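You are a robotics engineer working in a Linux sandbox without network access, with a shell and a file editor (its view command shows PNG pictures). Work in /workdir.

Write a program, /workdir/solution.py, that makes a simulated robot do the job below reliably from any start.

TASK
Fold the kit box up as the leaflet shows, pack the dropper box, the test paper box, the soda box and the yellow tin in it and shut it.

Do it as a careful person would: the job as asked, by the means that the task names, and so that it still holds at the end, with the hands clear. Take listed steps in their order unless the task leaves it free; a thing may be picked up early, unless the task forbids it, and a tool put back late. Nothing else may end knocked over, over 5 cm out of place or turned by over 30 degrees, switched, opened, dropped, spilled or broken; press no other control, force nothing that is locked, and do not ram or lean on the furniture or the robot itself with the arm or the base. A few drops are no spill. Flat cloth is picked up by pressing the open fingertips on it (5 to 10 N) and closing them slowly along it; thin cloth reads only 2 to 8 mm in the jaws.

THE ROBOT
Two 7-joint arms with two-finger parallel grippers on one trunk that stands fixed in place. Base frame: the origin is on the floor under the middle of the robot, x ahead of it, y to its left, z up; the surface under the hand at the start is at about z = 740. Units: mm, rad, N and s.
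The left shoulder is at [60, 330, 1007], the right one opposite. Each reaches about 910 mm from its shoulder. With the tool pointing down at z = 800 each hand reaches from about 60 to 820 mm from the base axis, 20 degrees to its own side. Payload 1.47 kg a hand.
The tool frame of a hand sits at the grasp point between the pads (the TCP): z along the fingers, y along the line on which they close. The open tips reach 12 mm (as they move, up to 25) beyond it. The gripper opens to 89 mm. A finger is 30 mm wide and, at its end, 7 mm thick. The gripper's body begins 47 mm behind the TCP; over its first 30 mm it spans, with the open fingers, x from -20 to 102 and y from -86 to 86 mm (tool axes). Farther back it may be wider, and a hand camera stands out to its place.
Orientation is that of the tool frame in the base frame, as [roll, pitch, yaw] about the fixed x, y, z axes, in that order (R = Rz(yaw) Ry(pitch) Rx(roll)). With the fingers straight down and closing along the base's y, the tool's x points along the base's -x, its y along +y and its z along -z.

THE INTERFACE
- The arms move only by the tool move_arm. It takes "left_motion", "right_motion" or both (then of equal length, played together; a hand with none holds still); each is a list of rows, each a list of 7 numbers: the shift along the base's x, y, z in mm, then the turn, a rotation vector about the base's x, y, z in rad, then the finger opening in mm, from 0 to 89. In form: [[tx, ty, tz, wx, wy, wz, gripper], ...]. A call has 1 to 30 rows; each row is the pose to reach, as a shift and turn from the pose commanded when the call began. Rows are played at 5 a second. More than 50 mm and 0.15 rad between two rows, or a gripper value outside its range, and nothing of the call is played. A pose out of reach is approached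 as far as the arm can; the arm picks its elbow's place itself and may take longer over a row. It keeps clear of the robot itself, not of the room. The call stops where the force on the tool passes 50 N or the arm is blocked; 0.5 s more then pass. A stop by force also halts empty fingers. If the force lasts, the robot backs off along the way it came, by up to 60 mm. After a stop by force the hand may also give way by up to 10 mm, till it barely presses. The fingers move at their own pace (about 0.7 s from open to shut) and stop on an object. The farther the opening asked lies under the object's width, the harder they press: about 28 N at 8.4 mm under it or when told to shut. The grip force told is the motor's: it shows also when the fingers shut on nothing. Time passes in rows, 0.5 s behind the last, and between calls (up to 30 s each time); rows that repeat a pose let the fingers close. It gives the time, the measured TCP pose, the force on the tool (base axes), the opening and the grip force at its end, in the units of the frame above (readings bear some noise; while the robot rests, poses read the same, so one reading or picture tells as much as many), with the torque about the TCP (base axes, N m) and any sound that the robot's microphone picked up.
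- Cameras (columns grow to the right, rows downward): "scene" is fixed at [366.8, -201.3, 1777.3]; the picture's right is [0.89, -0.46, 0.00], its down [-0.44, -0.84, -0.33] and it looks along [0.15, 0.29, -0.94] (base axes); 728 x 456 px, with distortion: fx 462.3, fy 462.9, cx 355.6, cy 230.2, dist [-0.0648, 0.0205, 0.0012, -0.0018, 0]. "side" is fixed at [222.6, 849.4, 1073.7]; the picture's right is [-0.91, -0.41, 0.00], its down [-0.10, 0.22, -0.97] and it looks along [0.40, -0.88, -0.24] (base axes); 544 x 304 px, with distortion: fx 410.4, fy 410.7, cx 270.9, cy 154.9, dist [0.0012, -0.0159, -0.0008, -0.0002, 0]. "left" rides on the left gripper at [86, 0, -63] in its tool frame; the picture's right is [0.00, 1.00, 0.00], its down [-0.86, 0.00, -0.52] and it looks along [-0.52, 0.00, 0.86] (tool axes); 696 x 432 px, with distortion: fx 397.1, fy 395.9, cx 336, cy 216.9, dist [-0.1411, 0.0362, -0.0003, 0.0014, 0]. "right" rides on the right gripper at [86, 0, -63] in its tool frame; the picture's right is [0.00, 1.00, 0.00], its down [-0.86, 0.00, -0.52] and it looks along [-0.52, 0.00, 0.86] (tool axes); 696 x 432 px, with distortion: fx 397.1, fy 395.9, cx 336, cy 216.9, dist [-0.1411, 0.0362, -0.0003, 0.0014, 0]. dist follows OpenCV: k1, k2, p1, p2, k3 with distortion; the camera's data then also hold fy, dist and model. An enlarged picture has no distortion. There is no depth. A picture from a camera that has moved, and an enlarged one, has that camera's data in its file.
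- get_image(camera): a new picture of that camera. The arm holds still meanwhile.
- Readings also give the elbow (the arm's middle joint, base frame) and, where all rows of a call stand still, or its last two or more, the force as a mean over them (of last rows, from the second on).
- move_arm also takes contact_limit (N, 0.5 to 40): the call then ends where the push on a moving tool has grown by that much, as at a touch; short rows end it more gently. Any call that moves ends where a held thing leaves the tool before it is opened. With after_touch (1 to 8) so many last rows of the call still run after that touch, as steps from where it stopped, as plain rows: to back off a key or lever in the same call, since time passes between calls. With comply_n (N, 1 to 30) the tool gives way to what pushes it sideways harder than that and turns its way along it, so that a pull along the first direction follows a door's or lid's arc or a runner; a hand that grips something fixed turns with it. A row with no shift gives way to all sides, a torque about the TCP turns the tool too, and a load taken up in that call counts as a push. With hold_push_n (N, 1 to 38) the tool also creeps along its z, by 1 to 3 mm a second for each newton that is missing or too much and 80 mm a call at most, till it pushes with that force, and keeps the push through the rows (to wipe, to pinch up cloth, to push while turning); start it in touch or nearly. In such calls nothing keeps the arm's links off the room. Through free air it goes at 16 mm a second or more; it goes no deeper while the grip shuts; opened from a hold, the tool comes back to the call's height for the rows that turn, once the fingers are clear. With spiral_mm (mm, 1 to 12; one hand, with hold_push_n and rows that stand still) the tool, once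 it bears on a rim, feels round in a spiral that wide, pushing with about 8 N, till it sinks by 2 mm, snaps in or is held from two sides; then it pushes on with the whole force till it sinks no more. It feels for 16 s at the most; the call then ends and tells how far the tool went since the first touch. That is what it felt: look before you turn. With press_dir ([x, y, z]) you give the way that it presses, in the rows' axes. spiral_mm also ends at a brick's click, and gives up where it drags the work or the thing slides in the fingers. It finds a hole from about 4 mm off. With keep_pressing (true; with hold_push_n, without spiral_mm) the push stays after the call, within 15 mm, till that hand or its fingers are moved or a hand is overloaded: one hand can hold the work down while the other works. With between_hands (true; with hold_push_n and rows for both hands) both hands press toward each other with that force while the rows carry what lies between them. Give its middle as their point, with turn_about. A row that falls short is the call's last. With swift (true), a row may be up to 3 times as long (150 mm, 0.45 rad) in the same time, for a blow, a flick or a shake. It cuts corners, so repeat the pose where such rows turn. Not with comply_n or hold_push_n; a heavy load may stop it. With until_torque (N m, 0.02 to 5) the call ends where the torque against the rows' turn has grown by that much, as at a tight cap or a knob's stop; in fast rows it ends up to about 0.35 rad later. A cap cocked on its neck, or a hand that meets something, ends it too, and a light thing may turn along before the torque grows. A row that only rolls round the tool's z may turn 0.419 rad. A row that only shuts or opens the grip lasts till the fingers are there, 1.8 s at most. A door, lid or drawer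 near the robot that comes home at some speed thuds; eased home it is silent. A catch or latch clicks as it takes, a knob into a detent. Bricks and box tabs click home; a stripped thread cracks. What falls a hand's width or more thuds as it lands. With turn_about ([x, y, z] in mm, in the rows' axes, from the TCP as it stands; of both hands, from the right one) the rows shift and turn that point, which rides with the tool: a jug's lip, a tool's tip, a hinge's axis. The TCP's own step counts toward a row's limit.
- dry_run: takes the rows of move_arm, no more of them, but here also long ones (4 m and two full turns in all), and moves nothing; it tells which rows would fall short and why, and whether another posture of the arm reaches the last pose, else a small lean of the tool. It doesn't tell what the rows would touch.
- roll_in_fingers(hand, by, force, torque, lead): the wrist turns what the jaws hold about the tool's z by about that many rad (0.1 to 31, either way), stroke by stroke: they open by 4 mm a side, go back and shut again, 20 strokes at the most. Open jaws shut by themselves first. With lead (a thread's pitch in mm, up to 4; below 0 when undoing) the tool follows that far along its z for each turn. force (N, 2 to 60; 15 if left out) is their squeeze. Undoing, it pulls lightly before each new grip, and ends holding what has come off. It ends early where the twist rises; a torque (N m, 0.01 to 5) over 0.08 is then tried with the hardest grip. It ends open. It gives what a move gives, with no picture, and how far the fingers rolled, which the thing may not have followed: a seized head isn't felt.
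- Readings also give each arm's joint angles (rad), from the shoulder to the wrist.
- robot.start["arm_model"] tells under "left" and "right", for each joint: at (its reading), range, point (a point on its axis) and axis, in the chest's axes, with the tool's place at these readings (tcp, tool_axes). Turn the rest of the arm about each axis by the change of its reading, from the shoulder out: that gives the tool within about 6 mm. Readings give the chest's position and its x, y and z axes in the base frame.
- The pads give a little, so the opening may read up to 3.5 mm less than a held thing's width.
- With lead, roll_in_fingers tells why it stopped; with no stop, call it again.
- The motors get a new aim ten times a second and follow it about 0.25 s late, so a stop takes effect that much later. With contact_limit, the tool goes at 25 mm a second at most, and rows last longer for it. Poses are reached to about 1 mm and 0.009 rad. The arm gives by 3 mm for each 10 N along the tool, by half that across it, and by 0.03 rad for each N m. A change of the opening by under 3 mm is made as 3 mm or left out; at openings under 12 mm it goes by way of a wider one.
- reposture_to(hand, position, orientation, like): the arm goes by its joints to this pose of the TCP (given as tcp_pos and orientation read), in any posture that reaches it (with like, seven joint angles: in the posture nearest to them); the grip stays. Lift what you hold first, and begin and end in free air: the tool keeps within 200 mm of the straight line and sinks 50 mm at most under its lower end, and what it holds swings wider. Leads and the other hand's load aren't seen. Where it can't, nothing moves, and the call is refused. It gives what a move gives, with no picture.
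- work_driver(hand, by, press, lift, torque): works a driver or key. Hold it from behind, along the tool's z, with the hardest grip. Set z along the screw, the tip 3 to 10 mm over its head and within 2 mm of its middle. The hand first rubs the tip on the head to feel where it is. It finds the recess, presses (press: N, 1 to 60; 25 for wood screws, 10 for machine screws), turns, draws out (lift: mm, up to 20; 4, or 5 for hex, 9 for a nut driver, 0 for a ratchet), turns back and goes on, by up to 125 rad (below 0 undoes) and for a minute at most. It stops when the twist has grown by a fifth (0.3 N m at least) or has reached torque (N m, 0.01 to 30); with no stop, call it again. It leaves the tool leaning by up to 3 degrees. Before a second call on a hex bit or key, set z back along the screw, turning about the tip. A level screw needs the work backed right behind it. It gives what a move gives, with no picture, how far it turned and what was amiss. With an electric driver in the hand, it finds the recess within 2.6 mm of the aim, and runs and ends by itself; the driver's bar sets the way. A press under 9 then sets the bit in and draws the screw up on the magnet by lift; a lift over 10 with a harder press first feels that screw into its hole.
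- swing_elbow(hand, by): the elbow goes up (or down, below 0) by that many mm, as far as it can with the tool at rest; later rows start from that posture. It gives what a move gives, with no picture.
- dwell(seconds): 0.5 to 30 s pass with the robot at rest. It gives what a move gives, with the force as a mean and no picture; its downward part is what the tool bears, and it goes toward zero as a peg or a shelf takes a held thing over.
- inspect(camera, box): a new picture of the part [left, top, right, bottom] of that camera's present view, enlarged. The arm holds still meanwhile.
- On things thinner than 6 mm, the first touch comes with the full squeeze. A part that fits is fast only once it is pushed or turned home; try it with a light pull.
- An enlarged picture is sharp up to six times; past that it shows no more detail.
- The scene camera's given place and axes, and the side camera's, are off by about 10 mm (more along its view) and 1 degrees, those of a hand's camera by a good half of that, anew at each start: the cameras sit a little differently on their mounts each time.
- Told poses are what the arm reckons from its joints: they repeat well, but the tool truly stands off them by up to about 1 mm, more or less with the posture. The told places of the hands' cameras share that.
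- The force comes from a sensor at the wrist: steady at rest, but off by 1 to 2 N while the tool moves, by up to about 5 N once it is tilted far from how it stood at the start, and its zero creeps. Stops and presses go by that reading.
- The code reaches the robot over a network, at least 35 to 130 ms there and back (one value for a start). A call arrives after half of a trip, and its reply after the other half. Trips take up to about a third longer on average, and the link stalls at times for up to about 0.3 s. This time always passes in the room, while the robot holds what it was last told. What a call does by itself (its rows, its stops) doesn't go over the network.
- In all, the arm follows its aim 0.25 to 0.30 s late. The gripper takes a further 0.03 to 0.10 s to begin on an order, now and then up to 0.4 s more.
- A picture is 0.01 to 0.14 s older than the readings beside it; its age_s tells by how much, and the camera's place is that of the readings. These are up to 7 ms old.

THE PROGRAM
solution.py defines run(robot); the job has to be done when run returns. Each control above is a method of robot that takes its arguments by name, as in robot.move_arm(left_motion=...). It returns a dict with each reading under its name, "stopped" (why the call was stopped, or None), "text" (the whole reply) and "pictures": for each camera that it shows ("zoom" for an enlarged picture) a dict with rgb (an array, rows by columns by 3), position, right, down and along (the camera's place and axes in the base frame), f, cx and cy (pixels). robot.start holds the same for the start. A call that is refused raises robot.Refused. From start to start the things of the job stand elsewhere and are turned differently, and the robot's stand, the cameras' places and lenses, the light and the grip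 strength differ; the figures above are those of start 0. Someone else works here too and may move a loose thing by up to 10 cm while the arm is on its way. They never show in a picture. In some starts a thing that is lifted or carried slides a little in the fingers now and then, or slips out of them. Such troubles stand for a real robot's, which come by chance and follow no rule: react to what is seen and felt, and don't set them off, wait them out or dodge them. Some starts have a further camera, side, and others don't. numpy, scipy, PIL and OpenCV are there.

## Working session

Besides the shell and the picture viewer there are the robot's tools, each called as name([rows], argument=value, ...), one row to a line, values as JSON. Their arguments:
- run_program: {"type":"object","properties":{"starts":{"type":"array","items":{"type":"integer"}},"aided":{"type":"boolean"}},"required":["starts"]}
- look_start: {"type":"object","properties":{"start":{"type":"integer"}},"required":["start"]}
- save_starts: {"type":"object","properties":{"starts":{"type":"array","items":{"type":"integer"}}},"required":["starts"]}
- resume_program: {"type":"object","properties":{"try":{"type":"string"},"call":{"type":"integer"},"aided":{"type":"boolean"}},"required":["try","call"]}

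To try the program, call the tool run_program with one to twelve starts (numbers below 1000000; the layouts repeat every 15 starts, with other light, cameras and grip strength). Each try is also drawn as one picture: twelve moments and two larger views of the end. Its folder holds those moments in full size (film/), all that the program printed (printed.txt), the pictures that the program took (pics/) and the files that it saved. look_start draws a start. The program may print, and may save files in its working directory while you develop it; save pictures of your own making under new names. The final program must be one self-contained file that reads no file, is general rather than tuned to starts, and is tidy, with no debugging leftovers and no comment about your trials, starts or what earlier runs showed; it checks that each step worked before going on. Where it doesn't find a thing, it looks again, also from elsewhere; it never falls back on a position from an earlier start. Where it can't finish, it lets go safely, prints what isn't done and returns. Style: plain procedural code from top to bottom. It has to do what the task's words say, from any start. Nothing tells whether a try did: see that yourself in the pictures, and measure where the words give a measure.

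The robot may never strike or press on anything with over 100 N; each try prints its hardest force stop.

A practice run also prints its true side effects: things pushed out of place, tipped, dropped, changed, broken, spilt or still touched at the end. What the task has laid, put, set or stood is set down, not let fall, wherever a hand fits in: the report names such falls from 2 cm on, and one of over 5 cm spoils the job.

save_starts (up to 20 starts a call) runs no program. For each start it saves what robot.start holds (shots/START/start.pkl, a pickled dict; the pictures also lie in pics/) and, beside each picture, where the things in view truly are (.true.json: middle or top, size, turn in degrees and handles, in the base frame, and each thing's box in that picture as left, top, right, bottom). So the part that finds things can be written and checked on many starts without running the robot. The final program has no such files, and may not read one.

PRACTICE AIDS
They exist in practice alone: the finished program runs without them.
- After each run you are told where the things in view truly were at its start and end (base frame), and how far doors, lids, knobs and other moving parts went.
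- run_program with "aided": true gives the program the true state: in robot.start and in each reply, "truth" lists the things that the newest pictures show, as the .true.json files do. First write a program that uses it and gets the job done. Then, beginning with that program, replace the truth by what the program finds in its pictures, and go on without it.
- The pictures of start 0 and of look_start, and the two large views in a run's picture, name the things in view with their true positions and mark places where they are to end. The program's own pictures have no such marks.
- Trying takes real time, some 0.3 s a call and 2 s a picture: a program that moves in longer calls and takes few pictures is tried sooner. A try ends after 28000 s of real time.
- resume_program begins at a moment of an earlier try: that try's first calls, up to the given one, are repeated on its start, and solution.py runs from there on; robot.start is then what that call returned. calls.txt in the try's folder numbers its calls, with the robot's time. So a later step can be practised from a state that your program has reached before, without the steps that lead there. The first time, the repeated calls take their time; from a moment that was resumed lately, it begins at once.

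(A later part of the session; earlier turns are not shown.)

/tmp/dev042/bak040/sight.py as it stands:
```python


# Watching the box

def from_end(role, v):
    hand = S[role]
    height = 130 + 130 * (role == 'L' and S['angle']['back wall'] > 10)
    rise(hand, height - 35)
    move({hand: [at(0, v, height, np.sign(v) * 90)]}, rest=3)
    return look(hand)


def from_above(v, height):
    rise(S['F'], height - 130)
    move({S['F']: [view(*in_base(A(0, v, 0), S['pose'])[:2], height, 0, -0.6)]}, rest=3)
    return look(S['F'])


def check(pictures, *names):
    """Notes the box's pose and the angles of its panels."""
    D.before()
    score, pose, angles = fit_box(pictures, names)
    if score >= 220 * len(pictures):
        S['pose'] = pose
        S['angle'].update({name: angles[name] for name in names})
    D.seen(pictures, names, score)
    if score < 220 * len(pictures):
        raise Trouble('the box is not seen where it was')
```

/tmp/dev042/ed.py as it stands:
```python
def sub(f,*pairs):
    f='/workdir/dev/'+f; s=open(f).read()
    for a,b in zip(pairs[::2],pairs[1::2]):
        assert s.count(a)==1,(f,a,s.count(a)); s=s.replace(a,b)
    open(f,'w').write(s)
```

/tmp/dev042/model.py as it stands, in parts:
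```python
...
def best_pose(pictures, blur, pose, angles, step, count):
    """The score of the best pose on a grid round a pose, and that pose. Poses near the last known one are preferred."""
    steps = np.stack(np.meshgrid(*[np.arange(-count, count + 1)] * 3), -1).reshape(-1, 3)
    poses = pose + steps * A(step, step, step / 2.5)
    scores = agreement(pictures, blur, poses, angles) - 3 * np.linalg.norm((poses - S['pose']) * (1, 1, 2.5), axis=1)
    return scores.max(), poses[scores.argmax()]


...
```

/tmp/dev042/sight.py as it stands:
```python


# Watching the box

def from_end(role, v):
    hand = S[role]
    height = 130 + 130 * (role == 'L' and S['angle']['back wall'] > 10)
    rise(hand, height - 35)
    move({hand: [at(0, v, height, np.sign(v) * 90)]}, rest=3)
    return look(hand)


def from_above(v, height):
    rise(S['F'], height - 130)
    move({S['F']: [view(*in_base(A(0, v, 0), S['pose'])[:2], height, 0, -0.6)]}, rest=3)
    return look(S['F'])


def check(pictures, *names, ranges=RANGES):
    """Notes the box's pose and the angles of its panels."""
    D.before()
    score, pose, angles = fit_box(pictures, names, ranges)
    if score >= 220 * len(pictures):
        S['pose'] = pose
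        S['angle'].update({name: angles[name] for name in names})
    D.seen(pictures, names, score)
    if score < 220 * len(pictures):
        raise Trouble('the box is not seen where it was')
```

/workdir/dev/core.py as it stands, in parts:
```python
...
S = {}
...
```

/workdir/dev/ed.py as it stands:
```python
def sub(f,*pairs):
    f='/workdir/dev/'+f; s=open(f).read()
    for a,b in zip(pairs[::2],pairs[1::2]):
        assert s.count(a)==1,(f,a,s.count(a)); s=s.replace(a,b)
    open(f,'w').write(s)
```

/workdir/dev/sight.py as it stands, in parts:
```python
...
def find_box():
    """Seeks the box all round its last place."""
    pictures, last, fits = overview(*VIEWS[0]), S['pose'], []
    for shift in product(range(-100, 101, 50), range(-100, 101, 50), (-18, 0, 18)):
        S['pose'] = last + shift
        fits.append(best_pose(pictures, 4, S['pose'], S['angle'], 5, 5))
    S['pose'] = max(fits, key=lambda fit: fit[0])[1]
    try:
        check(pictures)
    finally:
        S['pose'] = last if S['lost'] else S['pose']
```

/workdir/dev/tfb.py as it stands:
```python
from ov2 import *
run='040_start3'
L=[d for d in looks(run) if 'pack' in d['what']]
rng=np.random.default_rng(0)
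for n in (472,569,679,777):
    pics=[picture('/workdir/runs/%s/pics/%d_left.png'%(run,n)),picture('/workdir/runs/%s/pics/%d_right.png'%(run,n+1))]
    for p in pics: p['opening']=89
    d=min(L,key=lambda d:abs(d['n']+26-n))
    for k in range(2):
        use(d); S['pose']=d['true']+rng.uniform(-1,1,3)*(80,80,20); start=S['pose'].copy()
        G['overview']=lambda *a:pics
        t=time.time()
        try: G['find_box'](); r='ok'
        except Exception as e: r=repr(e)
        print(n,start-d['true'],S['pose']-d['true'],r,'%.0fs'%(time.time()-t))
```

```bash
cd /workdir/dev; python3 - <<'E'
from ed import sub
sub('sight.py',"""    for shift in product(range(-100, 101, 50), range(-100, 101, 50), (-18, 0, 18)):
        S['pose'] = last + shift
        fits.append(best_pose(pictures, 4, S['pose'], S['angle'], 5, 5))
""","""    for shift in product((-70, 0, 70), (-70, 0, 70), (-14, 14)):
        S['pose'] = last + shift
        fits.append(best_pose(pictures, 4, S['pose'], S['angle'], 10, 3))
""")
E
sed -i 's/range(2)/range(3)/' tfb.py; timeout 500 python3 -u tfb.py
```

```text
472 [ 21.9 -36.8 -18.4] [ -9.1 -13.8  -1.7] ok 20s
472 [-77.4  50.1  16.5] [ -9.4 -13.9  -1.6] ok 14s
472 [17.1 36.7  1.7] [-9.3 25.9 -1.6] ok 12s
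569 [ 69.6  50.5 -19.9] [-2.   0.1 -0.1] ok 6s
569 [ 57.2 -74.6   9.2] [-2.4  0.4 -0.2] ok 6s
569 [-51.9  58.1   1.7] [-1.9 37.9 -0.3] ok 5s
679 [-32.  -12.4 -18.9] [-1.6 34.8 -0.1] ok 7s
679 [-60.1  27.3   5.9] [-2.1 -0.1 -0.3] ok 7s
679 [ 18.5 -18.6  19.9] [-2.1 -0.  -0.3] ok 7s
777 [76.9 29.7  6. ] [-2.1  0.3  0. ] ok 6s
777 [ 30.2 -17.8 -14.6] [-1.8  0.2 -0.2] ok 7s
777 [35.4  4.1 -7.6] [-1.8  0.5 -0.2] ok 16s
```

```bash
cd /workdir/dev; python3 - <<'E'
from ed import sub
sub('sight.py',"""    for shift in product((-70, 0, 70), (-70, 0, 70), (-14, 14)):
        S['pose'] = last + shift
        fits.append(best_pose(pictures, 4, S['pose'], S['angle'], 10, 3))
""","""    for shift in product((-70, 0, 70), range(-90, 91, 30), (-14, 14)):
        S['pose'] = last + shift
        for step, count in ((10, 3), (3, 2)):
            score, S['pose'] = best_pose(pictures, 4, S['pose'], S['angle'], step, count)
        fits.append((score, S['pose']))
""")
E
timeout 550 python3 -u tfb.py
```

```text
472 [ 21.9 -36.8 -18.4] [ -9.1 -13.8  -1.7] ok 13s
472 [-77.4  50.1  16.5] [ -9.4 -13.9  -1.6] ok 15s
472 [17.1 36.7  1.7] [ -9.1 -13.7  -1.7] ok 12s
569 [ 69.6  50.5 -19.9] [-2.   0.1 -0.1] ok 12s
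569 [ 57.2 -74.6   9.2] [-2.4  0.4 -0.2] ok 11s
569 [-51.9  58.1   1.7] [-2.1  0.1 -0.1] ok 17s
679 [-32.  -12.4 -18.9] [-2.   0.2 -0.2] ok 19s
679 [-60.1  27.3   5.9] [-2.1 -0.1 -0.3] ok 12s
679 [ 18.5 -18.6  19.9] [-2.1 -0.  -0.3] ok 12s
777 [76.9 29.7  6. ] [-2.1  0.3  0. ] ok 12s
777 [ 30.2 -17.8 -14.6] [-1.8  0.2 -0.2] ok 11s
777 [35.4  4.1 -7.6] [-2.   0.3 -0.3] ok 13s
```

```bash
cd /workdir/dev; mkdir -p bak043; cp core.py see.py blank.py model.py items.py plan.py pick.py sight.py fold.py shut.py dbg2.py bak043/; python3 build.py aided v=0
```

```text
1638 lines
```

run_program(starts=[30,31,32,34,35,36,37,39,40,41,43,44], aided=true)

```text
start 30: the program ran to its end; ended at 1008 s after 533 calls; force stops 0; side effects: none; picture: runs/043_start30/film.png
truly, at the start (base frame, mm): kit box middle [609.0, 100.0, 741.0], turned 164.0 degrees; dropper box middle [558.0, -312.0, 750.0], turned -155.0 degrees; kit box inside top [609.0, 98.0, 743.0], turned 164.0 degrees; test paper box middle [485.0, 311.0, 749.0], turned -23.0 degrees; soda box middle [737.0, -159.0, 750.0], turned 178.0 degrees; yellow tin middle [592.0, 348.0, 749.0], turned 76.0 degrees; kit box right lid wing middle [457.0, -85.0, 741.0], turned to 0.0 degrees (shut 90.0, open 0.0); kit box lid flap middle [521.0, -205.0, 741.0], turned to 0.0 degrees (shut 90.0, open 0.0); kit box lid middle [549.0, -108.0, 741.0], turned to 0.0 degrees (shut 90.0, open 0.0); kit box right back ear middle [478.0, 23.0, 741.0], turned to 0.0 degrees (shut 90.0, open 0.0); kit box right front ear middle [539.0, 237.0, 741.0], turned to -0.0 degrees (shut 90.0, open 0.0); kit box back wall middle [579.0, -7.0, 741.0], turned to -0.0 degrees (shut 90.0, open 0.0); kit box right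 side middle [508.0, 129.0, 741.0], turned to 0.0 degrees (shut 90.0, open 0.0); kit box left lid wing middle [640.0, -138.0, 741.0], turned to 0.0 degrees (shut 90.0, open 0.0); kit box left back ear middle [680.0, -35.0, 741.0], turned to 0.0 degrees (shut 90.0, open 0.0); kit box front wall middle [640.0, 206.0, 741.0], turned to -0.0 degrees (shut 90.0, open 0.0)
truly, at the end (base frame, mm): kit box middle [504.0, 89.0, 741.0], turned -179.0 degrees; kit box inside top [504.0, 87.0, 743.0], turned -179.0 degrees; peg pot middle [610.0, 491.0, 760.0], turned -90.0 degrees; clothes peg middle [495.0, 506.0, 745.0], turned -70.0 degrees; silica gel tin middle [495.0, -561.0, 746.0], turned -90.0 degrees; crucible shelf middle [610.0, -561.0, 754.0], turned -20.0 degrees; kit box wall top middle [503.0, 172.0, 789.0], turned to 91.6 degrees (shut 90.0, open 0.0); small crucible middle [510.0, -641.0, 754.0], turned -90.0 degrees; kit box front wall middle [503.0, 176.0, 766.0], turned to 89.4 degrees (shut 90.0, open 0.0); kit box inner wall middle [503.0, 168.0, 766.0], turned to 87.6 degrees (shut 90.0, open 0.0); kit box lid flap middle [503.0, 164.0, 765.0], turned to 85.6 degrees (shut 90.0, open 0.0); desiccator lid middle [760.0, -571.0, 765.0], turned -90.0 degrees; small crucible middle [510.0, -711.0, 754.0], turned -90.0 degrees; desiccator bowl middle [660.0, -701.0, 770.0], turned -90.0 degrees; kit box lid middle [504.0, 82.0, 787.0], turned to 94.1 degrees (shut 90.0, open 0.0); kit box left side middle [585.0, 90.0, 766.0], turned to 89.5 degrees (shut 90.0, open 0.0)
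truly, parts that move: kit box right lid wing turns from 90 (shut) to 0 (open) degrees: 0 at the start, 0 to 151 on the way, 88.8 at the end; kit box lid flap turns from 90 (shut) to 0 (open) degrees: 0 at the start, -0.1 to 162.7 on the way, 85.6 at the end; kit box lid turns from 90 (shut) to 0 (open) degrees: 0 at the start, -0.5 to 94.1 on the way, 94.1 at the end; kit box right back ear turns from 90 (shut) to 0 (open) degrees: 0 at the start, -5.8 to 146.4 on the way, 89.4 at the end; kit box right front ear turns from 90 (shut) to 0 (open) degrees: -0 at the start, -5.8 to 147 on the way, 89.6 at the end; kit box back wall turns from 90 (shut) to 0 (open) degrees: -0 at the start, -0.1 to 90.5 on the way, 87.5 at the end; kit box right side turns from 90 (shut) to 0 (open) degrees: 0 at the start, -0.1 to 137.3 on the way, 89.5 at the end; kit box left lid wing turns from 90 (shut) to 0 (open) degrees: 0 at the start, 0 to 153.3 on the way, 89.7 at the end
The kit box is folded, packed and shut.

start 31: the program ran to its end; ended at 993 s after 517 calls; force stops 0; side effects: none; picture: runs/043_start31/film.png
truly, at the start (base frame, mm): kit box middle [567.0, 30.0, 741.0], turned -21.0 degrees; dropper box middle [487.0, -230.0, 750.0], turned 58.0 degrees; kit box inside top [568.0, 32.0, 743.0], turned -21.0 degrees; test paper box middle [530.0, 385.0, 749.0], turned -45.0 degrees; soda box middle [735.0, -245.0, 750.0], turned 71.0 degrees; yellow tin middle [730.0, 427.0, 749.0], turned 12.0 degrees; kit box left back ear middle [509.0, 172.0, 741.0], turned to 0.0 degrees (shut 90.0, open 0.0); kit box inner wall middle [507.0, -123.0, 741.0], turned to 0.0 degrees (shut 90.0, open 0.0); kit box wall top middle [517.0, -98.0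, 741.0], turned to -0.0 degrees (shut 90.0, open 0.0); kit box left front ear middle [428.0, -36.0, 741.0], turned to -0.0 degrees (shut 90.0, open 0.0); kit box front wall middle [527.0, -73.0, 741.0], turned to -0.0 degrees (shut 90.0, open 0.0); kit box left side middle [469.0, 69.0, 741.0], turned to 0.0 degrees (shut 90.0, open 0.0); kit box left lid wing middle [558.0, 270.0, 741.0], turned to 0.0 degrees (shut 90.0, open 0.0); kit box right front ear middle [624.0, -113.0, 741.0], turned to -0.0 degrees (shut 90.0, open 0.0); kit box back wall middle [608.0, 134.0, 741.0], turned to -0.0 degrees (shut 90.0, open 0.0); kit box lid middle [646.0, 232.0, 741.0], turned to 0.0 degrees (shut 90.0, open 0.0)
truly, at the end (base frame, mm): kit box middle [502.0, -67.0, 741.0], turned 0.0 degrees; dropper box middle [477.0, -31.0, 753.0], turned 0.0 degrees; kit box inside top [502.0, -65.0, 743.0], turned 0.0 degrees; soda box middle [537.0, -89.0, 753.0], turned 0.0 degrees; yellow tin middle [546.0, -29.0, 752.0], turned 11.0 degrees; silica gel tin middle [495.0, -461.0, 746.0], turned -90.0 degrees; crucible shelf middle [610.0, -461.0, 754.0], turned -20.0 degrees; small crucible middle [510.0, -541.0, 754.0], turned -90.0 degrees; peg pot middle [610.0, 591.0, 760.0], turned -90.0 degrees; small crucible middle [510.0, -611.0, 754.0], turned -90.0 degrees; desiccator bowl middle [660.0, -601.0, 770.0], turned -90.0 degrees; desiccator lid middle [760.0, -471.0, 765.0], turned -90.0 degrees; kit box wall top middle [501.0, -150.0, 789.0], turned to 90.8 degrees (shut 90.0, open 0.0); kit box front wall middle [501.0, -154.0, 766.0], turned to 89.4 degrees (shut 90.0, open 0.0); kit box right front ear middle [553.0, -151.0, 766.0], turned to 89.6 degrees (shut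 90.0, open 0.0); kit box inner wall middle [501.0, -147.0, 766.0], turned to 88.3 degrees (shut 90.0, open 0.0)
truly, parts that move: kit box left back ear turns from 90 (shut) to 0 (open) degrees: 0 at the start, -4.4 to 145 on the way, 89.4 at the end; kit box inner wall turns from 90 (shut) to 0 (open) degrees: 0 at the start, 0 to 110.5 on the way, 88.3 at the end; kit box wall top turns from 90 (shut) to 0 (open) degrees: -0 at the start, -0 to 98.6 on the way, 90.8 at the end; kit box left front ear turns from 90 (shut) to 0 (open) degrees: -0 at the start, -4.4 to 145 on the way, 89.6 at the end; kit box front wall turns from 90 (shut) to 0 (open) degrees: -0 at the start, -0.1 to 90.6 on the way, 89.4 at the end; kit box left side turns from 90 (shut) to 0 (open) degrees: 0 at the start, -0.7 to 136.7 on the way, 89.4 at the end; kit box left lid wing turns from 90 (shut) to 0 (open) degrees: 0 at the start, -0.3 to 152 on the way, 89.5 at the end; kit box right front ear turns from 90 (shut) to 0 (open) degrees: -0 at the start, -3.1 to 146.9 on the way, 89.6 at the end
   #224 stopped: stopped in row 4 (right hand): the held thing left the tool; the commanded pose is now the l[-2.3 35.1  9.3] F[ 0.3 -0.8 26.6] r[  0.1 -70.5  39.1] F[ 1.4 -0.5  2.7]
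The kit box is folded, packed and shut.

start 32: the program ran to its end; ended at 961 s after 508 calls; force stops 0; side effects: none; picture: runs/043_start32/film.png
truly, at the start (base frame, mm): kit box middle [500.0, 9.0, 741.0], turned 153.0 degrees; dropper box middle [622.0, -401.0, 750.0], turned -53.0 degrees; kit box inside top [499.0, 8.0, 743.0], turned 153.0 degrees; test paper box middle [538.0, 276.0, 749.0], turned 130.0 degrees; soda box middle [670.0, -293.0, 750.0], turned 52.0 degrees; yellow tin middle [722.0, 227.0, 749.0], turned -89.0 degrees; kit box right front ear middle [456.0, 157.0, 741.0], turned to -0.0 degrees (shut 90.0, open 0.0); kit box right side middle [405.0, 57.0, 741.0], turned to 0.0 degrees (shut 90.0, open 0.0); kit box front wall middle [550.0, 108.0, 741.0], turned to -0.0 degrees (shut 90.0, open 0.0); kit box wall top middle [562.0, 133.0, 741.0], turned to -0.0 degrees (shut 90.0, open 0.0); kit box inner wall middle [574.0, 157.0, 741.0], turned to -0.0 degrees (shut 90.0, open 0.0); kit box lid middle [403.0, -184.0, 741.0], turned to -0.0 degrees (shut 90.0, open 0.0); kit box right back ear middle [356.0, -42.0, 741.0], turned to 0.0 degrees (shut 90.0, open 0.0); kit box left lid wing middle [486.0, -230.0, 741.0], turned to 0.0 degrees (shut 90.0, open 0.0); kit box back wall middle [450.0, -90.0, 741.0], turned to -0.0 degrees (shut 90.0, open 0.0); kit box left front ear middle [645.0, 62.0, 741.0], turned to -0.0 degrees (shut 90.0, open 0.0)
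truly, at the end (base frame, mm): kit box middle [456.0, 29.0, 741.0], turned -179.0 degrees; kit box inside top [456.0, 28.0, 743.0], turned -179.0 degrees; peg pot middle [560.0, 441.0, 760.0], turned -90.0 degrees; clothes peg middle [445.0, 456.0, 745.0], turned -70.0 degrees; silica gel tin middle [445.0, -611.0, 746.0], turned -90.0 degrees; desiccator lid middle [710.0, -621.0, 765.0], turned -90.0 degrees; kit box wall top middle [454.0, 113.0, 789.0], turned to 91.3 degrees (shut 90.0, open 0.0); kit box front wall middle [454.0, 116.0, 766.0], turned to 89.4 degrees (shut 90.0, open 0.0); kit box inner wall middle [454.0, 109.0, 766.0], turned to 87.9 degrees (shut 90.0, open 0.0); kit box lid flap middle [454.0, 105.0, 766.0], turned to 85.8 degrees (shut 90.0, open 0.0); desiccator bowl middle [610.0, -751.0, 770.0], turned -90.0 degrees; kit box back wall middle [457.0, -58.0, 766.0], turned to 87.5 degrees (shut 90.0, open 0.0); teal t-shirt middle [656.0, 771.0, 763.0], its own corners (two of the hem, then the upper outer ends) [[604.0, 766.0, 747.0], [605.0, 766.0, 741.0], [690.0, 724.0, 741.0], [578.0, 888.0, 743.0]], the middle of its top edge [696.0, 818.0, 743.0], 21% lying open
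truly, parts that move: kit box right front ear turns from 90 (shut) to 0 (open) degrees: -0 at the start, -4.3 to 144.1 on the way, 89.6 at the end; kit box right side turns from 90 (shut) to 0 (open) degrees: 0 at the start, -0.1 to 136.6 on the way, 89.5 at the end; kit box front wall turns from 90 (shut) to 0 (open) degrees: -0 at the start, -0.1 to 90.2 on the way, 89.4 at the end; kit box wall top turns from 90 (shut) to 0 (open) degrees: -0 at the start, -0.1 to 97.7 on the way, 91.3 at the end; kit box inner wall turns from 90 (shut) to 0 (open) degrees: -0 at the start, -0 to 107.1 on the way, 87.9 at the end; kit box lid turns from 90 (shut) to 0 (open) degrees: -0 at the start, -0.6 to 93.9 on the way, 93.9 at the end; kit box right back ear turns from 90 (shut) to 0 (open) degrees: 0 at the start, -4.2 to 145.6 on the way, 89.4 at the end; kit box left lid wing turns from 90 (shut) to 0 (open) degrees: 0 at the start, 0 to 153.2 on the way, 89.8 at the end
The kit box is folded, packed and shut.

start 34: the program ran to its end; ended at 1072 s after 562 calls; force stops 0; side effects: none; picture: runs/043_start34/film.png
truly, at the start (base frame, mm): kit box middle [606.0, 70.0, 741.0], turned 174.0 degrees; dropper box middle [648.0, -390.0, 750.0], turned 141.0 degrees; kit box inside top [606.0, 68.0, 743.0], turned 174.0 degrees; test paper box middle [811.0, 211.0, 749.0], turned -107.0 degrees; soda box middle [786.0, -47.0, 750.0], turned 138.0 degrees; yellow tin middle [492.0, 278.0, 749.0], turned -19.0 degrees; kit box lid flap middle [571.0, -246.0, 741.0], turned to 0.0 degrees (shut 90.0, open 0.0); kit box lid middle [582.0, -145.0, 741.0], turned to 0.0 degrees (shut 90.0, open 0.0); kit box right lid wing middle [486.0,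 -138.0, 741.0], turned to 0.0 degrees (shut 90.0, open 0.0); kit box left lid wing middle [676.0, -159.0, 741.0], turned to 0.0 degrees (shut 90.0, open 0.0); kit box back wall middle [593.0, -40.0, 741.0], turned to -0.0 degrees (shut 90.0, open 0.0); kit box right back ear middle [489.0, -28.0, 741.0], turned to 0.0 degrees (shut 90.0, open 0.0); kit box left back ear middle [698.0, -52.0, 741.0], turned to 0.0 degrees (shut 90.0, open 0.0); kit box right front ear middle [513.0, 193.0, 741.0], turned to -0.0 degrees (shut 90.0, open 0.0); kit box right side middle [501.0, 81.0, 741.0], turned to 0.0 degrees (shut 90.0, open 0.0); kit box front wall middle [618.0, 180.0, 741.0], turned to -0.0 degrees (shut 90.0, open 0.0)
truly, at the end (base frame, mm): kit box middle [554.0, 79.0, 741.0], turned -179.0 degrees; kit box inside top [554.0, 78.0, 743.0], turned -179.0 degrees; clothes peg middle [545.0, 456.0, 745.0], turned -70.0 degrees; peg pot middle [660.0, 441.0, 760.0], turned -90.0 degrees; silica gel tin middle [545.0, -611.0, 746.0], turned -90.0 degrees; kit box wall top middle [553.0, 163.0, 789.0], turned to 91.7 degrees (shut 90.0, open 0.0); crucible shelf middle [660.0, -611.0, 754.0], turned -20.0 degrees; kit box front wall middle [553.0, 166.0, 766.0], turned to 89.4 degrees (shut 90.0, open 0.0); kit box inner wall middle [553.0, 159.0, 766.0], turned to 87.5 degrees (shut 90.0, open 0.0); kit box lid flap middle [553.0, 155.0, 766.0], turned to 86.0 degrees (shut 90.0, open 0.0); small crucible middle [560.0, -691.0, 754.0], turned -90.0 degrees; kit box lid middle [554.0, 72.0, 788.0], turned to 93.7 degrees (shut 90.0, open 0.0); desiccator lid middle [810.0, -621.0, 765.0], turned -90.0 degrees; kit box right side middle [472.0, 79.0, 766.0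], turned to 89.4 degrees (shut 90.0, open 0.0); kit box right lid wing middle [476.0, 74.0, 769.0], turned to 89.3 degrees (shut 90.0, open 0.0); small crucible middle [560.0, -761.0, 754.0], turned -90.0 degrees
truly, parts that move: kit box lid flap turns from 90 (shut) to 0 (open) degrees: 0 at the start, -0.1 to 161.3 on the way, 86 at the end; kit box lid turns from 90 (shut) to 0 (open) degrees: 0 at the start, -0.9 to 93.7 on the way, 93.7 at the end; kit box right lid wing turns from 90 (shut) to 0 (open) degrees: 0 at the start, -0.1 to 151.6 on the way, 89.3 at the end; kit box left lid wing turns from 90 (shut) to 0 (open) degrees: 0 at the start, 0 to 154.7 on the way, 90.6 at the end; kit box back wall turns from 90 (shut) to 0 (open) degrees: -0 at the start, -0.2 to 90.5 on the way, 87.5 at the end; kit box right back ear turns from 90 (shut) to 0 (open) degrees: 0 at the start, -5.6 to 144.2 on the way, 89.4 at the end; kit box left back ear turns from 90 (shut) to 0 (open) degrees: 0 at the start, -2.2 to 143.8 on the way, 89.4 at the end; kit box right front ear turns from 90 (shut) to 0 (open) degrees: -0 at the start, -5.6 to 146.3 on the way, 89.6 at the end
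   #235 stopped: stopped in row 4 (left hand): the held thing left the tool; the commanded pose is now the  l[  0.6 -71.1  43. ] F[ 0.6 -0.2  3. ] r[-2.2 36.5  8.5] F[-0.6 -1.4 25.8]
packing: a finger lands beside the yellow tin too soon
   #459 stopped: stopped in row 3 (left hand): the held thing left the tool; the commanded pose is now the  l[ 260.6 -133.1   76.7] F[-0.6 -0.3 -0.2] r[-18.  495.5 249.9] F[-0.4  0.2  0.4]
packing: stopped in row 3 (left hand): the held thing left the tool; the commanded pose is now the measured one
The kit box is folded, packed and shut.

start 35: the program ran to its end; ended at 1025 s after 519 calls; force stops 0; side effects: none; picture: runs/043_start35/film.png
truly, at the start (base frame, mm): kit box middle [631.0, 114.0, 741.0], turned -177.0 degrees; dropper box middle [666.0, -342.0, 750.0], turned -174.0 degrees; kit box inside top [631.0, 112.0, 743.0], turned -177.0 degrees; test paper box middle [488.0, 331.0, 749.0], turned -132.0 degrees; soda box middle [462.0, -425.0, 750.0], turned -86.0 degrees; yellow tin middle [768.0, 315.0, 749.0], turned -132.0 degrees; kit box inner wall middle [623.0, 279.0, 741.0], turned to 0.0 degrees (shut 90.0, open 0.0); kit box wall top middle [624.0, 252.0, 741.0], turned to -0.0 degrees (shut 90.0, open 0.0); kit box front wall middle [625.0, 224.0, 741.0], turned to -0.0 degrees (shut 90.0, open 0.0); kit box right front ear middle [520.0, 221.0, 741.0], turned to -0.0 degrees (shut 90.0, open 0.0); kit box left front ear middle [731.0, 231.0, 741.0], turned to -0.0 degrees (shut 90.0, open 0.0); peg pot middle [610.0, 491.0, 760.0], turned -90.0 degrees; kit box right lid wing middle [545.0, -110.0, 741.0], turned to 0.0 degrees (shut 90.0, open 0.0); clothes peg middle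 [495.0, 506.0, 745.0], turned -70.0 degrees; kit box right side middle [525.0, 109.0, 741.0], turned to 0.0 degrees (shut 90.0, open 0.0); kit box right back ear middle [530.0, -1.0, 741.0], turned to 0.0 degrees (shut 90.0, open 0.0)
truly, at the end (base frame, mm): kit box middle [497.0, 51.0, 741.0], turned -178.0 degrees; kit box inside top [497.0, 50.0, 743.0], turned -178.0 degrees; peg pot middle [610.0, 491.0, 760.0], turned -90.0 degrees; clothes peg middle [495.0, 506.0, 745.0], turned -70.0 degrees; silica gel tin middle [495.0, -561.0, 746.0], turned -90.0 degrees; crucible shelf middle [610.0, -561.0, 754.0], turned -20.0 degrees; kit box wall top middle [494.0, 135.0, 789.0], turned to 90.9 degrees (shut 90.0, open 0.0); desiccator lid middle [760.0, -571.0, 765.0], turned -90.0 degrees; kit box front wall middle [494.0, 138.0, 766.0], turned to 89.4 degrees (shut 90.0, open 0.0); kit box inner wall middle [494.0, 131.0, 766.0], turned to 88.3 degrees (shut 90.0, open 0.0); kit box lid flap middle [494.0, 127.0, 766.0], turned to 85.6 degrees (shut 90.0, open 0.0); desiccator bowl middle [660.0, -701.0, 770.0], turned -90.0 degrees; kit box lid middle [497.0, 44.0, 787.0], turned to 94.1 degrees (shut 90.0, open 0.0); kit box left side middle [578.0, 54.0, 766.0], turned to 89.5 degrees (shut 90.0, open 0.0); kit box left lid wing middle [574.0, 49.0, 769.0], turned to 89.9 degrees (shut 90.0, open 0.0)
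truly, parts that move: kit box inner wall turns from 90 (shut) to 0 (open) degrees: 0 at the start, 0 to 109.7 on the way, 88.3 at the end; kit box wall top turns from 90 (shut) to 0 (open) degrees: -0 at the start, -0.1 to 93 on the way, 90.9 at the end; kit box front wall turns from 90 (shut) to 0 (open) degrees: -0 at the start, -0.1 to 89.9 on the way, 89.4 at the end; kit box right front ear turns from 90 (shut) to 0 (open) degrees: -0 at the start, -3.8 to 143.7 on the way, 89.6 at the end; kit box left front ear turns from 90 (shut) to 0 (open) degrees: -0 at the start, -3.3 to 146.3 on the way, 89.6 at the end; kit box right lid wing turns from 90 (shut) to 0 (open) degrees: 0 at the start, -0.1 to 151.7 on the way, 89.3 at the end; kit box right side turns from 90 (shut) to 0 (open) degrees: 0 at the start, -0.3 to 136.3 on the way, 89.5 at the end; kit box right back ear turns from 90 (shut) to 0 (open) degrees: 0 at the start, -3.8 to 148.2 on the way, 89.4 at the end
   #36 MISREAD [-4.9  0.3 -0.7]
   #44 MISREAD [-4.9  0.5 -0.8]
   #48 MISREAD [-4.1  0.5 -0.4] side+=-2/0
   #194 MISREAD [-0.3  5.3 -0.4]
   #205 MISREAD [-0.3  5.3  0.2] front w=41/41 wall to=6/19
   #212 MISREAD [-0.3  5.3  0.2] front w=41/41 wall to=6/19
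   #226 stopped: stopped in row 5 (left hand): the held thing left the tool; the commanded pose is now the  l[ -0.4 -76.7  16.3] F[1.1 1.7 0.2] r[-0.6 35.3  9. ] F[-0.9 -0.3 27.6]
The kit box is folded, packed and shut.

start 36: the program ran to its end; ended at 1046 s after 542 calls; force stops 0; side effects: none; picture: runs/043_start36/film.png
truly, at the start (base frame, mm): kit box middle [619.0, 162.0, 741.0], turned 145.0 degrees; dropper box middle [557.0, -244.0, 750.0], turned -110.0 degrees; kit box inside top [618.0, 161.0, 743.0], turned 145.0 degrees; test paper box middle [541.0, 363.0, 749.0], turned -152.0 degrees; soda box middle [746.0, -143.0, 750.0], turned 113.0 degrees; yellow tin middle [727.0, 409.0, 749.0], turned -132.0 degrees; kit box lid flap middle [436.0, -96.0, 741.0], turned to 0.0 degrees (shut 90.0, open 0.0); kit box lid middle [494.0, -14.0, 741.0], turned to 0.0 degrees (shut 90.0, open 0.0); kit box left lid wing middle [570.0, -72.0, 741.0], turned to 0.0 degrees (shut 90.0, open 0.0); kit box right lid wing middle [414.0, 39.0, 741.0], turned to 0.0 degrees (shut 90.0, open 0.0); clothes peg middle [495.0, 606.0, 745.0], turned -70.0 degrees; kit box back wall middle [555.0, 72.0, 741.0], turned to -0.0 degrees (shut 90.0, open 0.0); kit box left back ear middle [642.0, 12.0, 741.0], turned to 0.0 degrees (shut 90.0, open 0.0); kit box right back ear middle [469.0, 134.0, 741.0], turned to 0.0 degrees (shut 90.0, open 0.0); peg pot middle [610.0, 591.0, 760.0], turned -90.0 degrees; silica gel tin middle [495.0, -461.0, 746.0], turned -90.0 degrees
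truly, at the end (base frame, mm): kit box middle [505.0, 77.0, 741.0], turned -179.0 degrees; kit box inside top [505.0, 75.0, 743.0], turned -179.0 degrees; silica gel tin middle [495.0, -461.0, 746.0], turned -90.0 degrees; crucible shelf middle [610.0, -461.0, 754.0], turned -20.0 degrees; small crucible middle [510.0, -541.0, 754.0], turned -90.0 degrees; peg pot middle [610.0, 591.0, 760.0], turned -90.0 degrees; clothes peg middle [495.0, 606.0, 745.0], turned -70.0 degrees; desiccator lid middle [760.0, -471.0, 765.0], turned -90.0 degrees; kit box wall top middle [504.0, 161.0, 789.0], turned to 92.2 degrees (shut 90.0, open 0.0); kit box front wall middle [504.0, 164.0, 766.0], turned to 89.4 degrees (shut 90.0, open 0.0); kit box inner wall middle [504.0, 157.0, 766.0], turned to 87.0 degrees (shut 90.0, open 0.0); kit box lid flap middle [504.0, 152.0, 766.0], turned to 85.7 degrees (shut 90.0, open 0.0); lid stopper middle [780.0, -611.0, 754.0], turned 90.0 degrees; kit box lid middle [505.0, 70.0, 787.0], turned to 93.9 degrees (shut 90.0, open 0.0); kit box left side middle [587.0, 78.0, 766.0], turned to 89.5 degrees (shut 90.0, open 0.0); kit box left lid wing middle [582.0, 74.0, 769.0], turned to 90.3 degrees (shut 90.0, open 0.0)
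truly, parts that move: kit box lid flap turns from 90 (shut) to 0 (open) degrees: 0 at the start, -0.2 to 161.5 on the way, 85.7 at the end; kit box lid turns from 90 (shut) to 0 (open) degrees: 0 at the start, -1.1 to 93.9 on the way, 93.9 at the end; kit box left lid wing turns from 90 (shut) to 0 (open) degrees: 0 at the start, 0 to 154.3 on the way, 90.3 at the end; kit box right lid wing turns from 90 (shut) to 0 (open) degrees: 0 at the start, -0.1 to 151.7 on the way, 89.2 at the end; kit box back wall turns from 90 (shut) to 0 (open) degrees: -0 at the start, -0.2 to 90.5 on the way, 87.4 at the end; kit box left back ear turns from 90 (shut) to 0 (open) degrees: 0 at the start, -2.9 to 145.4 on the way, 89.4 at the end; kit box right back ear turns from 90 (shut) to 0 (open) degrees: 0 at the start, -3.3 to 144.4 on the way, 89.4 at the end; kit box right side turns from 90 (shut) to 0 (open) degrees: 0 at the start, -0.1 to 136.1 on the way, 89.5 at the end
bringing the blank into reach: the dropper box is not in the jaws
   #252 stopped: stopped in row 4 (left hand): the held thing left the tool; the commanded pose is now the  l[  0.5 -70.5  40.8] F[ 0.3 -0.3  3.8] r[ 0.2 36.6  8.5] F[ 0.  -2.  27.4]
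The kit box is folded, packed and shut.

start 37: the program ran to its end; ended at 1146 s after 626 calls; force stops 0; side effects: none; picture: runs/043_start37/film.png
truly, at the start (base frame, mm): kit box middle [517.0, 14.0, 741.0], turned 151.0 degrees; dropper box middle [414.0, -420.0, 750.0], turned -123.0 degrees; kit box inside top [516.0, 12.0, 743.0], turned 151.0 degrees; test paper box middle [444.0, 376.0, 749.0], turned 136.0 degrees; soda box middle [505.0, -324.0, 750.0], turned -35.0 degrees; yellow tin middle [542.0, 292.0, 749.0], turned -56.0 degrees; kit box left lid wing middle [496.0, -225.0, 741.0], turned to 0.0 degrees (shut 90.0, open 0.0); kit box lid middle [414.0, -176.0, 741.0], turned to -0.0 degrees (shut 90.0, open 0.0); kit box lid flap middle [365.0, -265.0, 741.0], turned to 0.0 degrees (shut 90.0, open 0.0); kit box back wall middle [464.0, -83.0, 741.0], turned to -0.0 degrees (shut 90.0, open 0.0); kit box left back ear middle [557.0, -133.0, 741.0], turned to 0.0 degrees (shut 90.0, open 0.0); kit box right lid wing middle [328.0, -133.0, 741.0], turned to 0.0 degrees (shut 90.0, open 0.0); kit box right front ear middle [478.0, 163.0, 741.0], turned to -0.0 degrees (shut 90.0, open 0.0); kit box right side middle [424.0, 64.0, 741.0], turned to 0.0 degrees (shut 90.0, open 0.0); kit box right back ear middle [372.0, -33.0, 741.0], turned to 0.0 degrees (shut 90.0, open 0.0); kit box front wall middle [570.0, 111.0, 741.0], turned to -0.0 degrees (shut 90.0, open 0.0)
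truly, at the end (base frame, mm): kit box middle [450.0, 56.0, 741.0], turned -180.0 degrees; kit box inside top [450.0, 54.0, 743.0], turned -180.0 degrees; peg pot middle [560.0, 491.0, 760.0], turned -90.0 degrees; clothes peg middle [445.0, 506.0, 745.0], turned -70.0 degrees; crucible shelf middle [560.0, -561.0, 754.0], turned -20.0 degrees; silica gel tin middle [445.0, -561.0, 746.0], turned -90.0 degrees; desiccator lid middle [710.0, -571.0, 765.0], turned -90.0 degrees; small crucible middle [460.0, -641.0, 754.0], turned -90.0 degrees; kit box wall top middle [449.0, 139.0, 790.0], turned to 88.0 degrees (shut 90.0, open 0.0); desiccator bowl middle [610.0, -701.0, 770.0], turned -90.0 degrees; kit box front wall middle [449.0, 143.0, 766.0], turned to 89.4 degrees (shut 90.0, open 0.0); kit box inner wall middle [449.0, 136.0, 766.0], turned to 91.2 degrees (shut 90.0, open 0.0); kit box lid flap middle [450.0, 131.0, 766.0], turned to 85.9 degrees (shut 90.0, open 0.0); small crucible middle [460.0, -711.0, 754.0], turned -90.0 degrees; lid stopper middle [730.0, -711.0, 754.0], turned 90.0 degrees; kit box left side middle [532.0, 57.0, 766.0], turned to 89.4 degrees (shut 90.0, open 0.0)
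truly, parts that move: kit box left lid wing turns from 90 (shut) to 0 (open) degrees: 0 at the start, 0 to 154.9 on the way, 90.7 at the end; kit box lid turns from 90 (shut) to 0 (open) degrees: -0 at the start, -0.6 to 93.8 on the way, 93.8 at the end; kit box lid flap turns from 90 (shut) to 0 (open) degrees: 0 at the start, -0.1 to 163.2 on the way, 85.9 at the end; kit box back wall turns from 90 (shut) to 0 (open) degrees: -0 at the start, -0.2 to 90.5 on the way, 87.5 at the end; kit box left back ear turns from 90 (shut) to 0 (open) degrees: 0 at the start, -2.5 to 145 on the way, 89.5 at the end; kit box right lid wing turns from 90 (shut) to 0 (open) degrees: 0 at the start, -0.2 to 153.5 on the way, 90.3 at the end; kit box right front ear turns from 90 (shut) to 0 (open) degrees: -0 at the start, -5.6 to 146 on the way, 89.6 at the end; kit box right side turns from 90 (shut) to 0 (open) degrees: 0 at the start, 0 to 137.2 on the way, 89.4 at the end
   #323 MISREAD [3.2 6.  0. ] front w=61/49 wall to=39/57
   #327 MISREAD [-4.3  9.2  0.4]
The kit box is folded, packed and shut.

start 39: the program ran to its end; ended at 1092 s after 567 calls; force stops 0; side effects: none; picture: runs/043_start39/film.png
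truly, at the start (base frame, mm): kit box middle [634.0, -110.0, 741.0], turned 23.0 degrees; dropper box middle [526.0, -351.0, 750.0], turned 16.0 degrees; kit box inside top [633.0, -108.0, 743.0], turned 23.0 degrees; test paper box middle [513.0, 282.0, 749.0], turned -94.0 degrees; soda box middle [625.0, -375.0, 750.0], turned 28.0 degrees; yellow tin middle [603.0, 304.0, 749.0], turned -110.0 degrees; kit box left side middle [537.0, -152.0, 741.0], turned to 0.0 degrees (shut 90.0, open 0.0); kit box left lid wing middle [459.0, 53.0, 741.0], turned to 0.0 degrees (shut 90.0, open 0.0); kit box left back ear middle [493.0, -51.0, 741.0], turned to 0.0 degrees (shut 90.0, open 0.0); kit box left front ear middle [582.0, -255.0, 741.0], turned to -0.0 degrees (shut 90.0, open 0.0); kit box lid flap middle [508.0, 181.0, 741.0], turned to 0.0 degrees (shut 90.0, open 0.0); kit box lid middle [548.0, 89.0, 741.0], turned to -0.0 degrees (shut 90.0, open 0.0); kit box back wall middle [590.0, -8.0, 741.0], turned to -0.0 degrees (shut 90.0, open 0.0); kit box front wall middle [678.0, -211.0, 741.0], turned to -0.0 degrees (shut 90.0, open 0.0); kit box wall top middle [689.0, -237.0, 741.0], turned to -0.0 degrees (shut 90.0, open 0.0); kit box right lid wing middle [634.0, 129.0, 741.0], turned to 0.0 degrees (shut 90.0, open 0.0)
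truly, at the end (base frame, mm): kit box middle [557.0, -127.0, 741.0], turned 1.0 degrees; dropper box middle [531.0, -91.0, 753.0], turned 1.0 degrees; kit box inside top [557.0, -125.0, 743.0], turned 1.0 degrees; test paper box middle [525.0, -148.0, 752.0], turned 1.0 degrees; soda box middle [592.0, -148.0, 753.0], turned 1.0 degrees; yellow tin middle [601.0, -88.0, 752.0], turned -109.0 degrees; clothes peg middle [545.0, 506.0, 745.0], turned -70.0 degrees; peg pot middle [660.0, 491.0, 760.0], turned -90.0 degrees; silica gel tin middle [545.0, -561.0, 746.0], turned -90.0 degrees; kit box wall top middle [558.0, -210.0, 789.0], turned to 91.5 degrees (shut 90.0, open 0.0); kit box front wall middle [558.0, -213.0, 766.0], turned to 89.4 degrees (shut 90.0, open 0.0); kit box left front ear middle [505.0, -211.0, 766.0], turned to 89.6 degrees (shut 90.0, open 0.0); crucible shelf middle [660.0, -561.0, 754.0], turned -20.0 degrees; kit box inner wall middle [558.0, -206.0, 766.0], turned to 87.7 degrees (shut 90.0, open 0.0); kit box lid flap middle [558.0, -202.0, 767.0], turned to 86.0 degrees (shut 90.0, open 0.0); small crucible middle [560.0, -641.0, 754.0], turned -90.0 degrees
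truly, parts that move: kit box left side turns from 90 (shut) to 0 (open) degrees: 0 at the start, 0 to 136.8 on the way, 89.4 at the end; kit box left lid wing turns from 90 (shut) to 0 (open) degrees: 0 at the start, 0 to 154.7 on the way, 91.1 at the end; kit box left back ear turns from 90 (shut) to 0 (open) degrees: 0 at the start, -4.7 to 148.4 on the way, 89.4 at the end; kit box left front ear turns from 90 (shut) to 0 (open) degrees: -0 at the start, -4.8 to 146.7 on the way, 89.6 at the end; kit box lid flap turns from 90 (shut) to 0 (open) degrees: 0 at the start, -0.1 to 162.2 on the way, 86 at the end; kit box lid turns from 90 (shut) to 0 (open) degrees: -0 at the start, -1 to 93.6 on the way, 93.6 at the end; kit box back wall turns from 90 (shut) to 0 (open) degrees: -0 at the start, -0.2 to 90.5 on the way, 87.4 at the end; kit box front wall turns from 90 (shut) to 0 (open) degrees: -0 at the start, -0.1 to 89.9 on the way, 89.4 at the end
   #458 stopped: stopped in row 22 (left hand): the held thing left the tool; the commanded pose is now the l[147.   54.4  71. ] F[ 0.2  0.5 -0.5] r[ -21.5 -293.5  249.7] F[ 0.4 -0.9 -0.7]
packing: stopped in row 22 (left hand): the held thing left the tool; the commanded pose is now the measured one
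The kit box is folded, packed and shut.

start 40: the program ran to its end; ended at 999 s after 530 calls; force stops 0; side effects: none; picture: runs/043_start40/film.png
truly, at the start (base frame, mm): kit box middle [631.0, 80.0, 741.0], turned 176.0 degrees; dropper box middle [567.0, -316.0, 750.0], turned 64.0 degrees; kit box inside top [630.0, 79.0, 743.0], turned 176.0 degrees; test paper box middle [649.0, 391.0, 749.0], turned -147.0 degrees; soda box middle [752.0, -283.0, 750.0], turned -51.0 degrees; yellow tin middle [791.0, 292.0, 749.0], turned -157.0 degrees; kit box right front ear middle [534.0, 200.0, 741.0], turned to -0.0 degrees (shut 90.0, open 0.0); kit box right lid wing middle [519.0, -131.0, 741.0], turned to 0.0 degrees (shut 90.0, open 0.0); kit box right side middle [525.0, 88.0, 741.0], turned to -0.0 degrees (shut 90.0, open 0.0); kit box right back ear middle [517.0, -22.0, 741.0], turned to 0.0 degrees (shut 90.0, open 0.0); kit box wall top middle [641.0, 218.0, 741.0], turned to -0.0 degrees (shut 90.0, open 0.0); kit box front wall middle [639.0, 191.0, 741.0], turned to -0.0 degrees (shut 90.0, open 0.0); kit box inner wall middle [643.0, 245.0, 741.0], turned to 0.0 degrees (shut 90.0, open 0.0); kit box lid middle [614.0, -135.0, 741.0], turned to 0.0 degrees (shut 90.0, open 0.0); kit box back wall middle [622.0, -30.0, 741.0], turned to -0.0 degrees (shut 90.0, open 0.0); kit box lid flap middle [607.0, -236.0, 741.0], turned to 0.0 degrees (shut 90.0, open 0.0)
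truly, at the end (base frame, mm): kit box middle [593.0, 75.0, 741.0], turned 180.0 degrees; kit box inside top [593.0, 74.0, 743.0], turned 180.0 degrees; clothes peg middle [595.0, 506.0, 745.0], turned -70.0 degrees; peg pot middle [710.0, 491.0, 760.0], turned -90.0 degrees; crucible shelf middle [710.0, -561.0, 754.0], turned -20.0 degrees; kit box wall top middle [594.0, 159.0, 789.0], turned to 90.9 degrees (shut 90.0, open 0.0); kit box front wall middle [594.0, 162.0, 766.0], turned to 89.4 degrees (shut 90.0, open 0.0); kit box inner wall middle [594.0, 155.0, 766.0], turned to 88.2 degrees (shut 90.0, open 0.0); kit box lid flap middle [594.0, 151.0, 765.0], turned to 85.5 degrees (shut 90.0, open 0.0); small crucible middle [610.0, -711.0, 754.0], turned -90.0 degrees; kit box lid middle [593.0, 68.0, 787.0], turned to 94.2 degrees (shut 90.0, open 0.0); kit box right side middle [512.0, 76.0, 766.0], turned to 89.5 degrees (shut 90.0, open 0.0); kit box right lid wing middle [516.0, 71.0, 768.0], turned to 90.1 degrees (shut 90.0, open 0.0); desiccator bowl middle [760.0, -701.0, 770.0], turned -90.0 degrees; desiccator lid middle [860.0, -571.0, 765.0], turned -90.0 degrees; kit box left side middle [675.0, 75.0, 766.0], turned to 89.5 degrees (shut 90.0, open 0.0)
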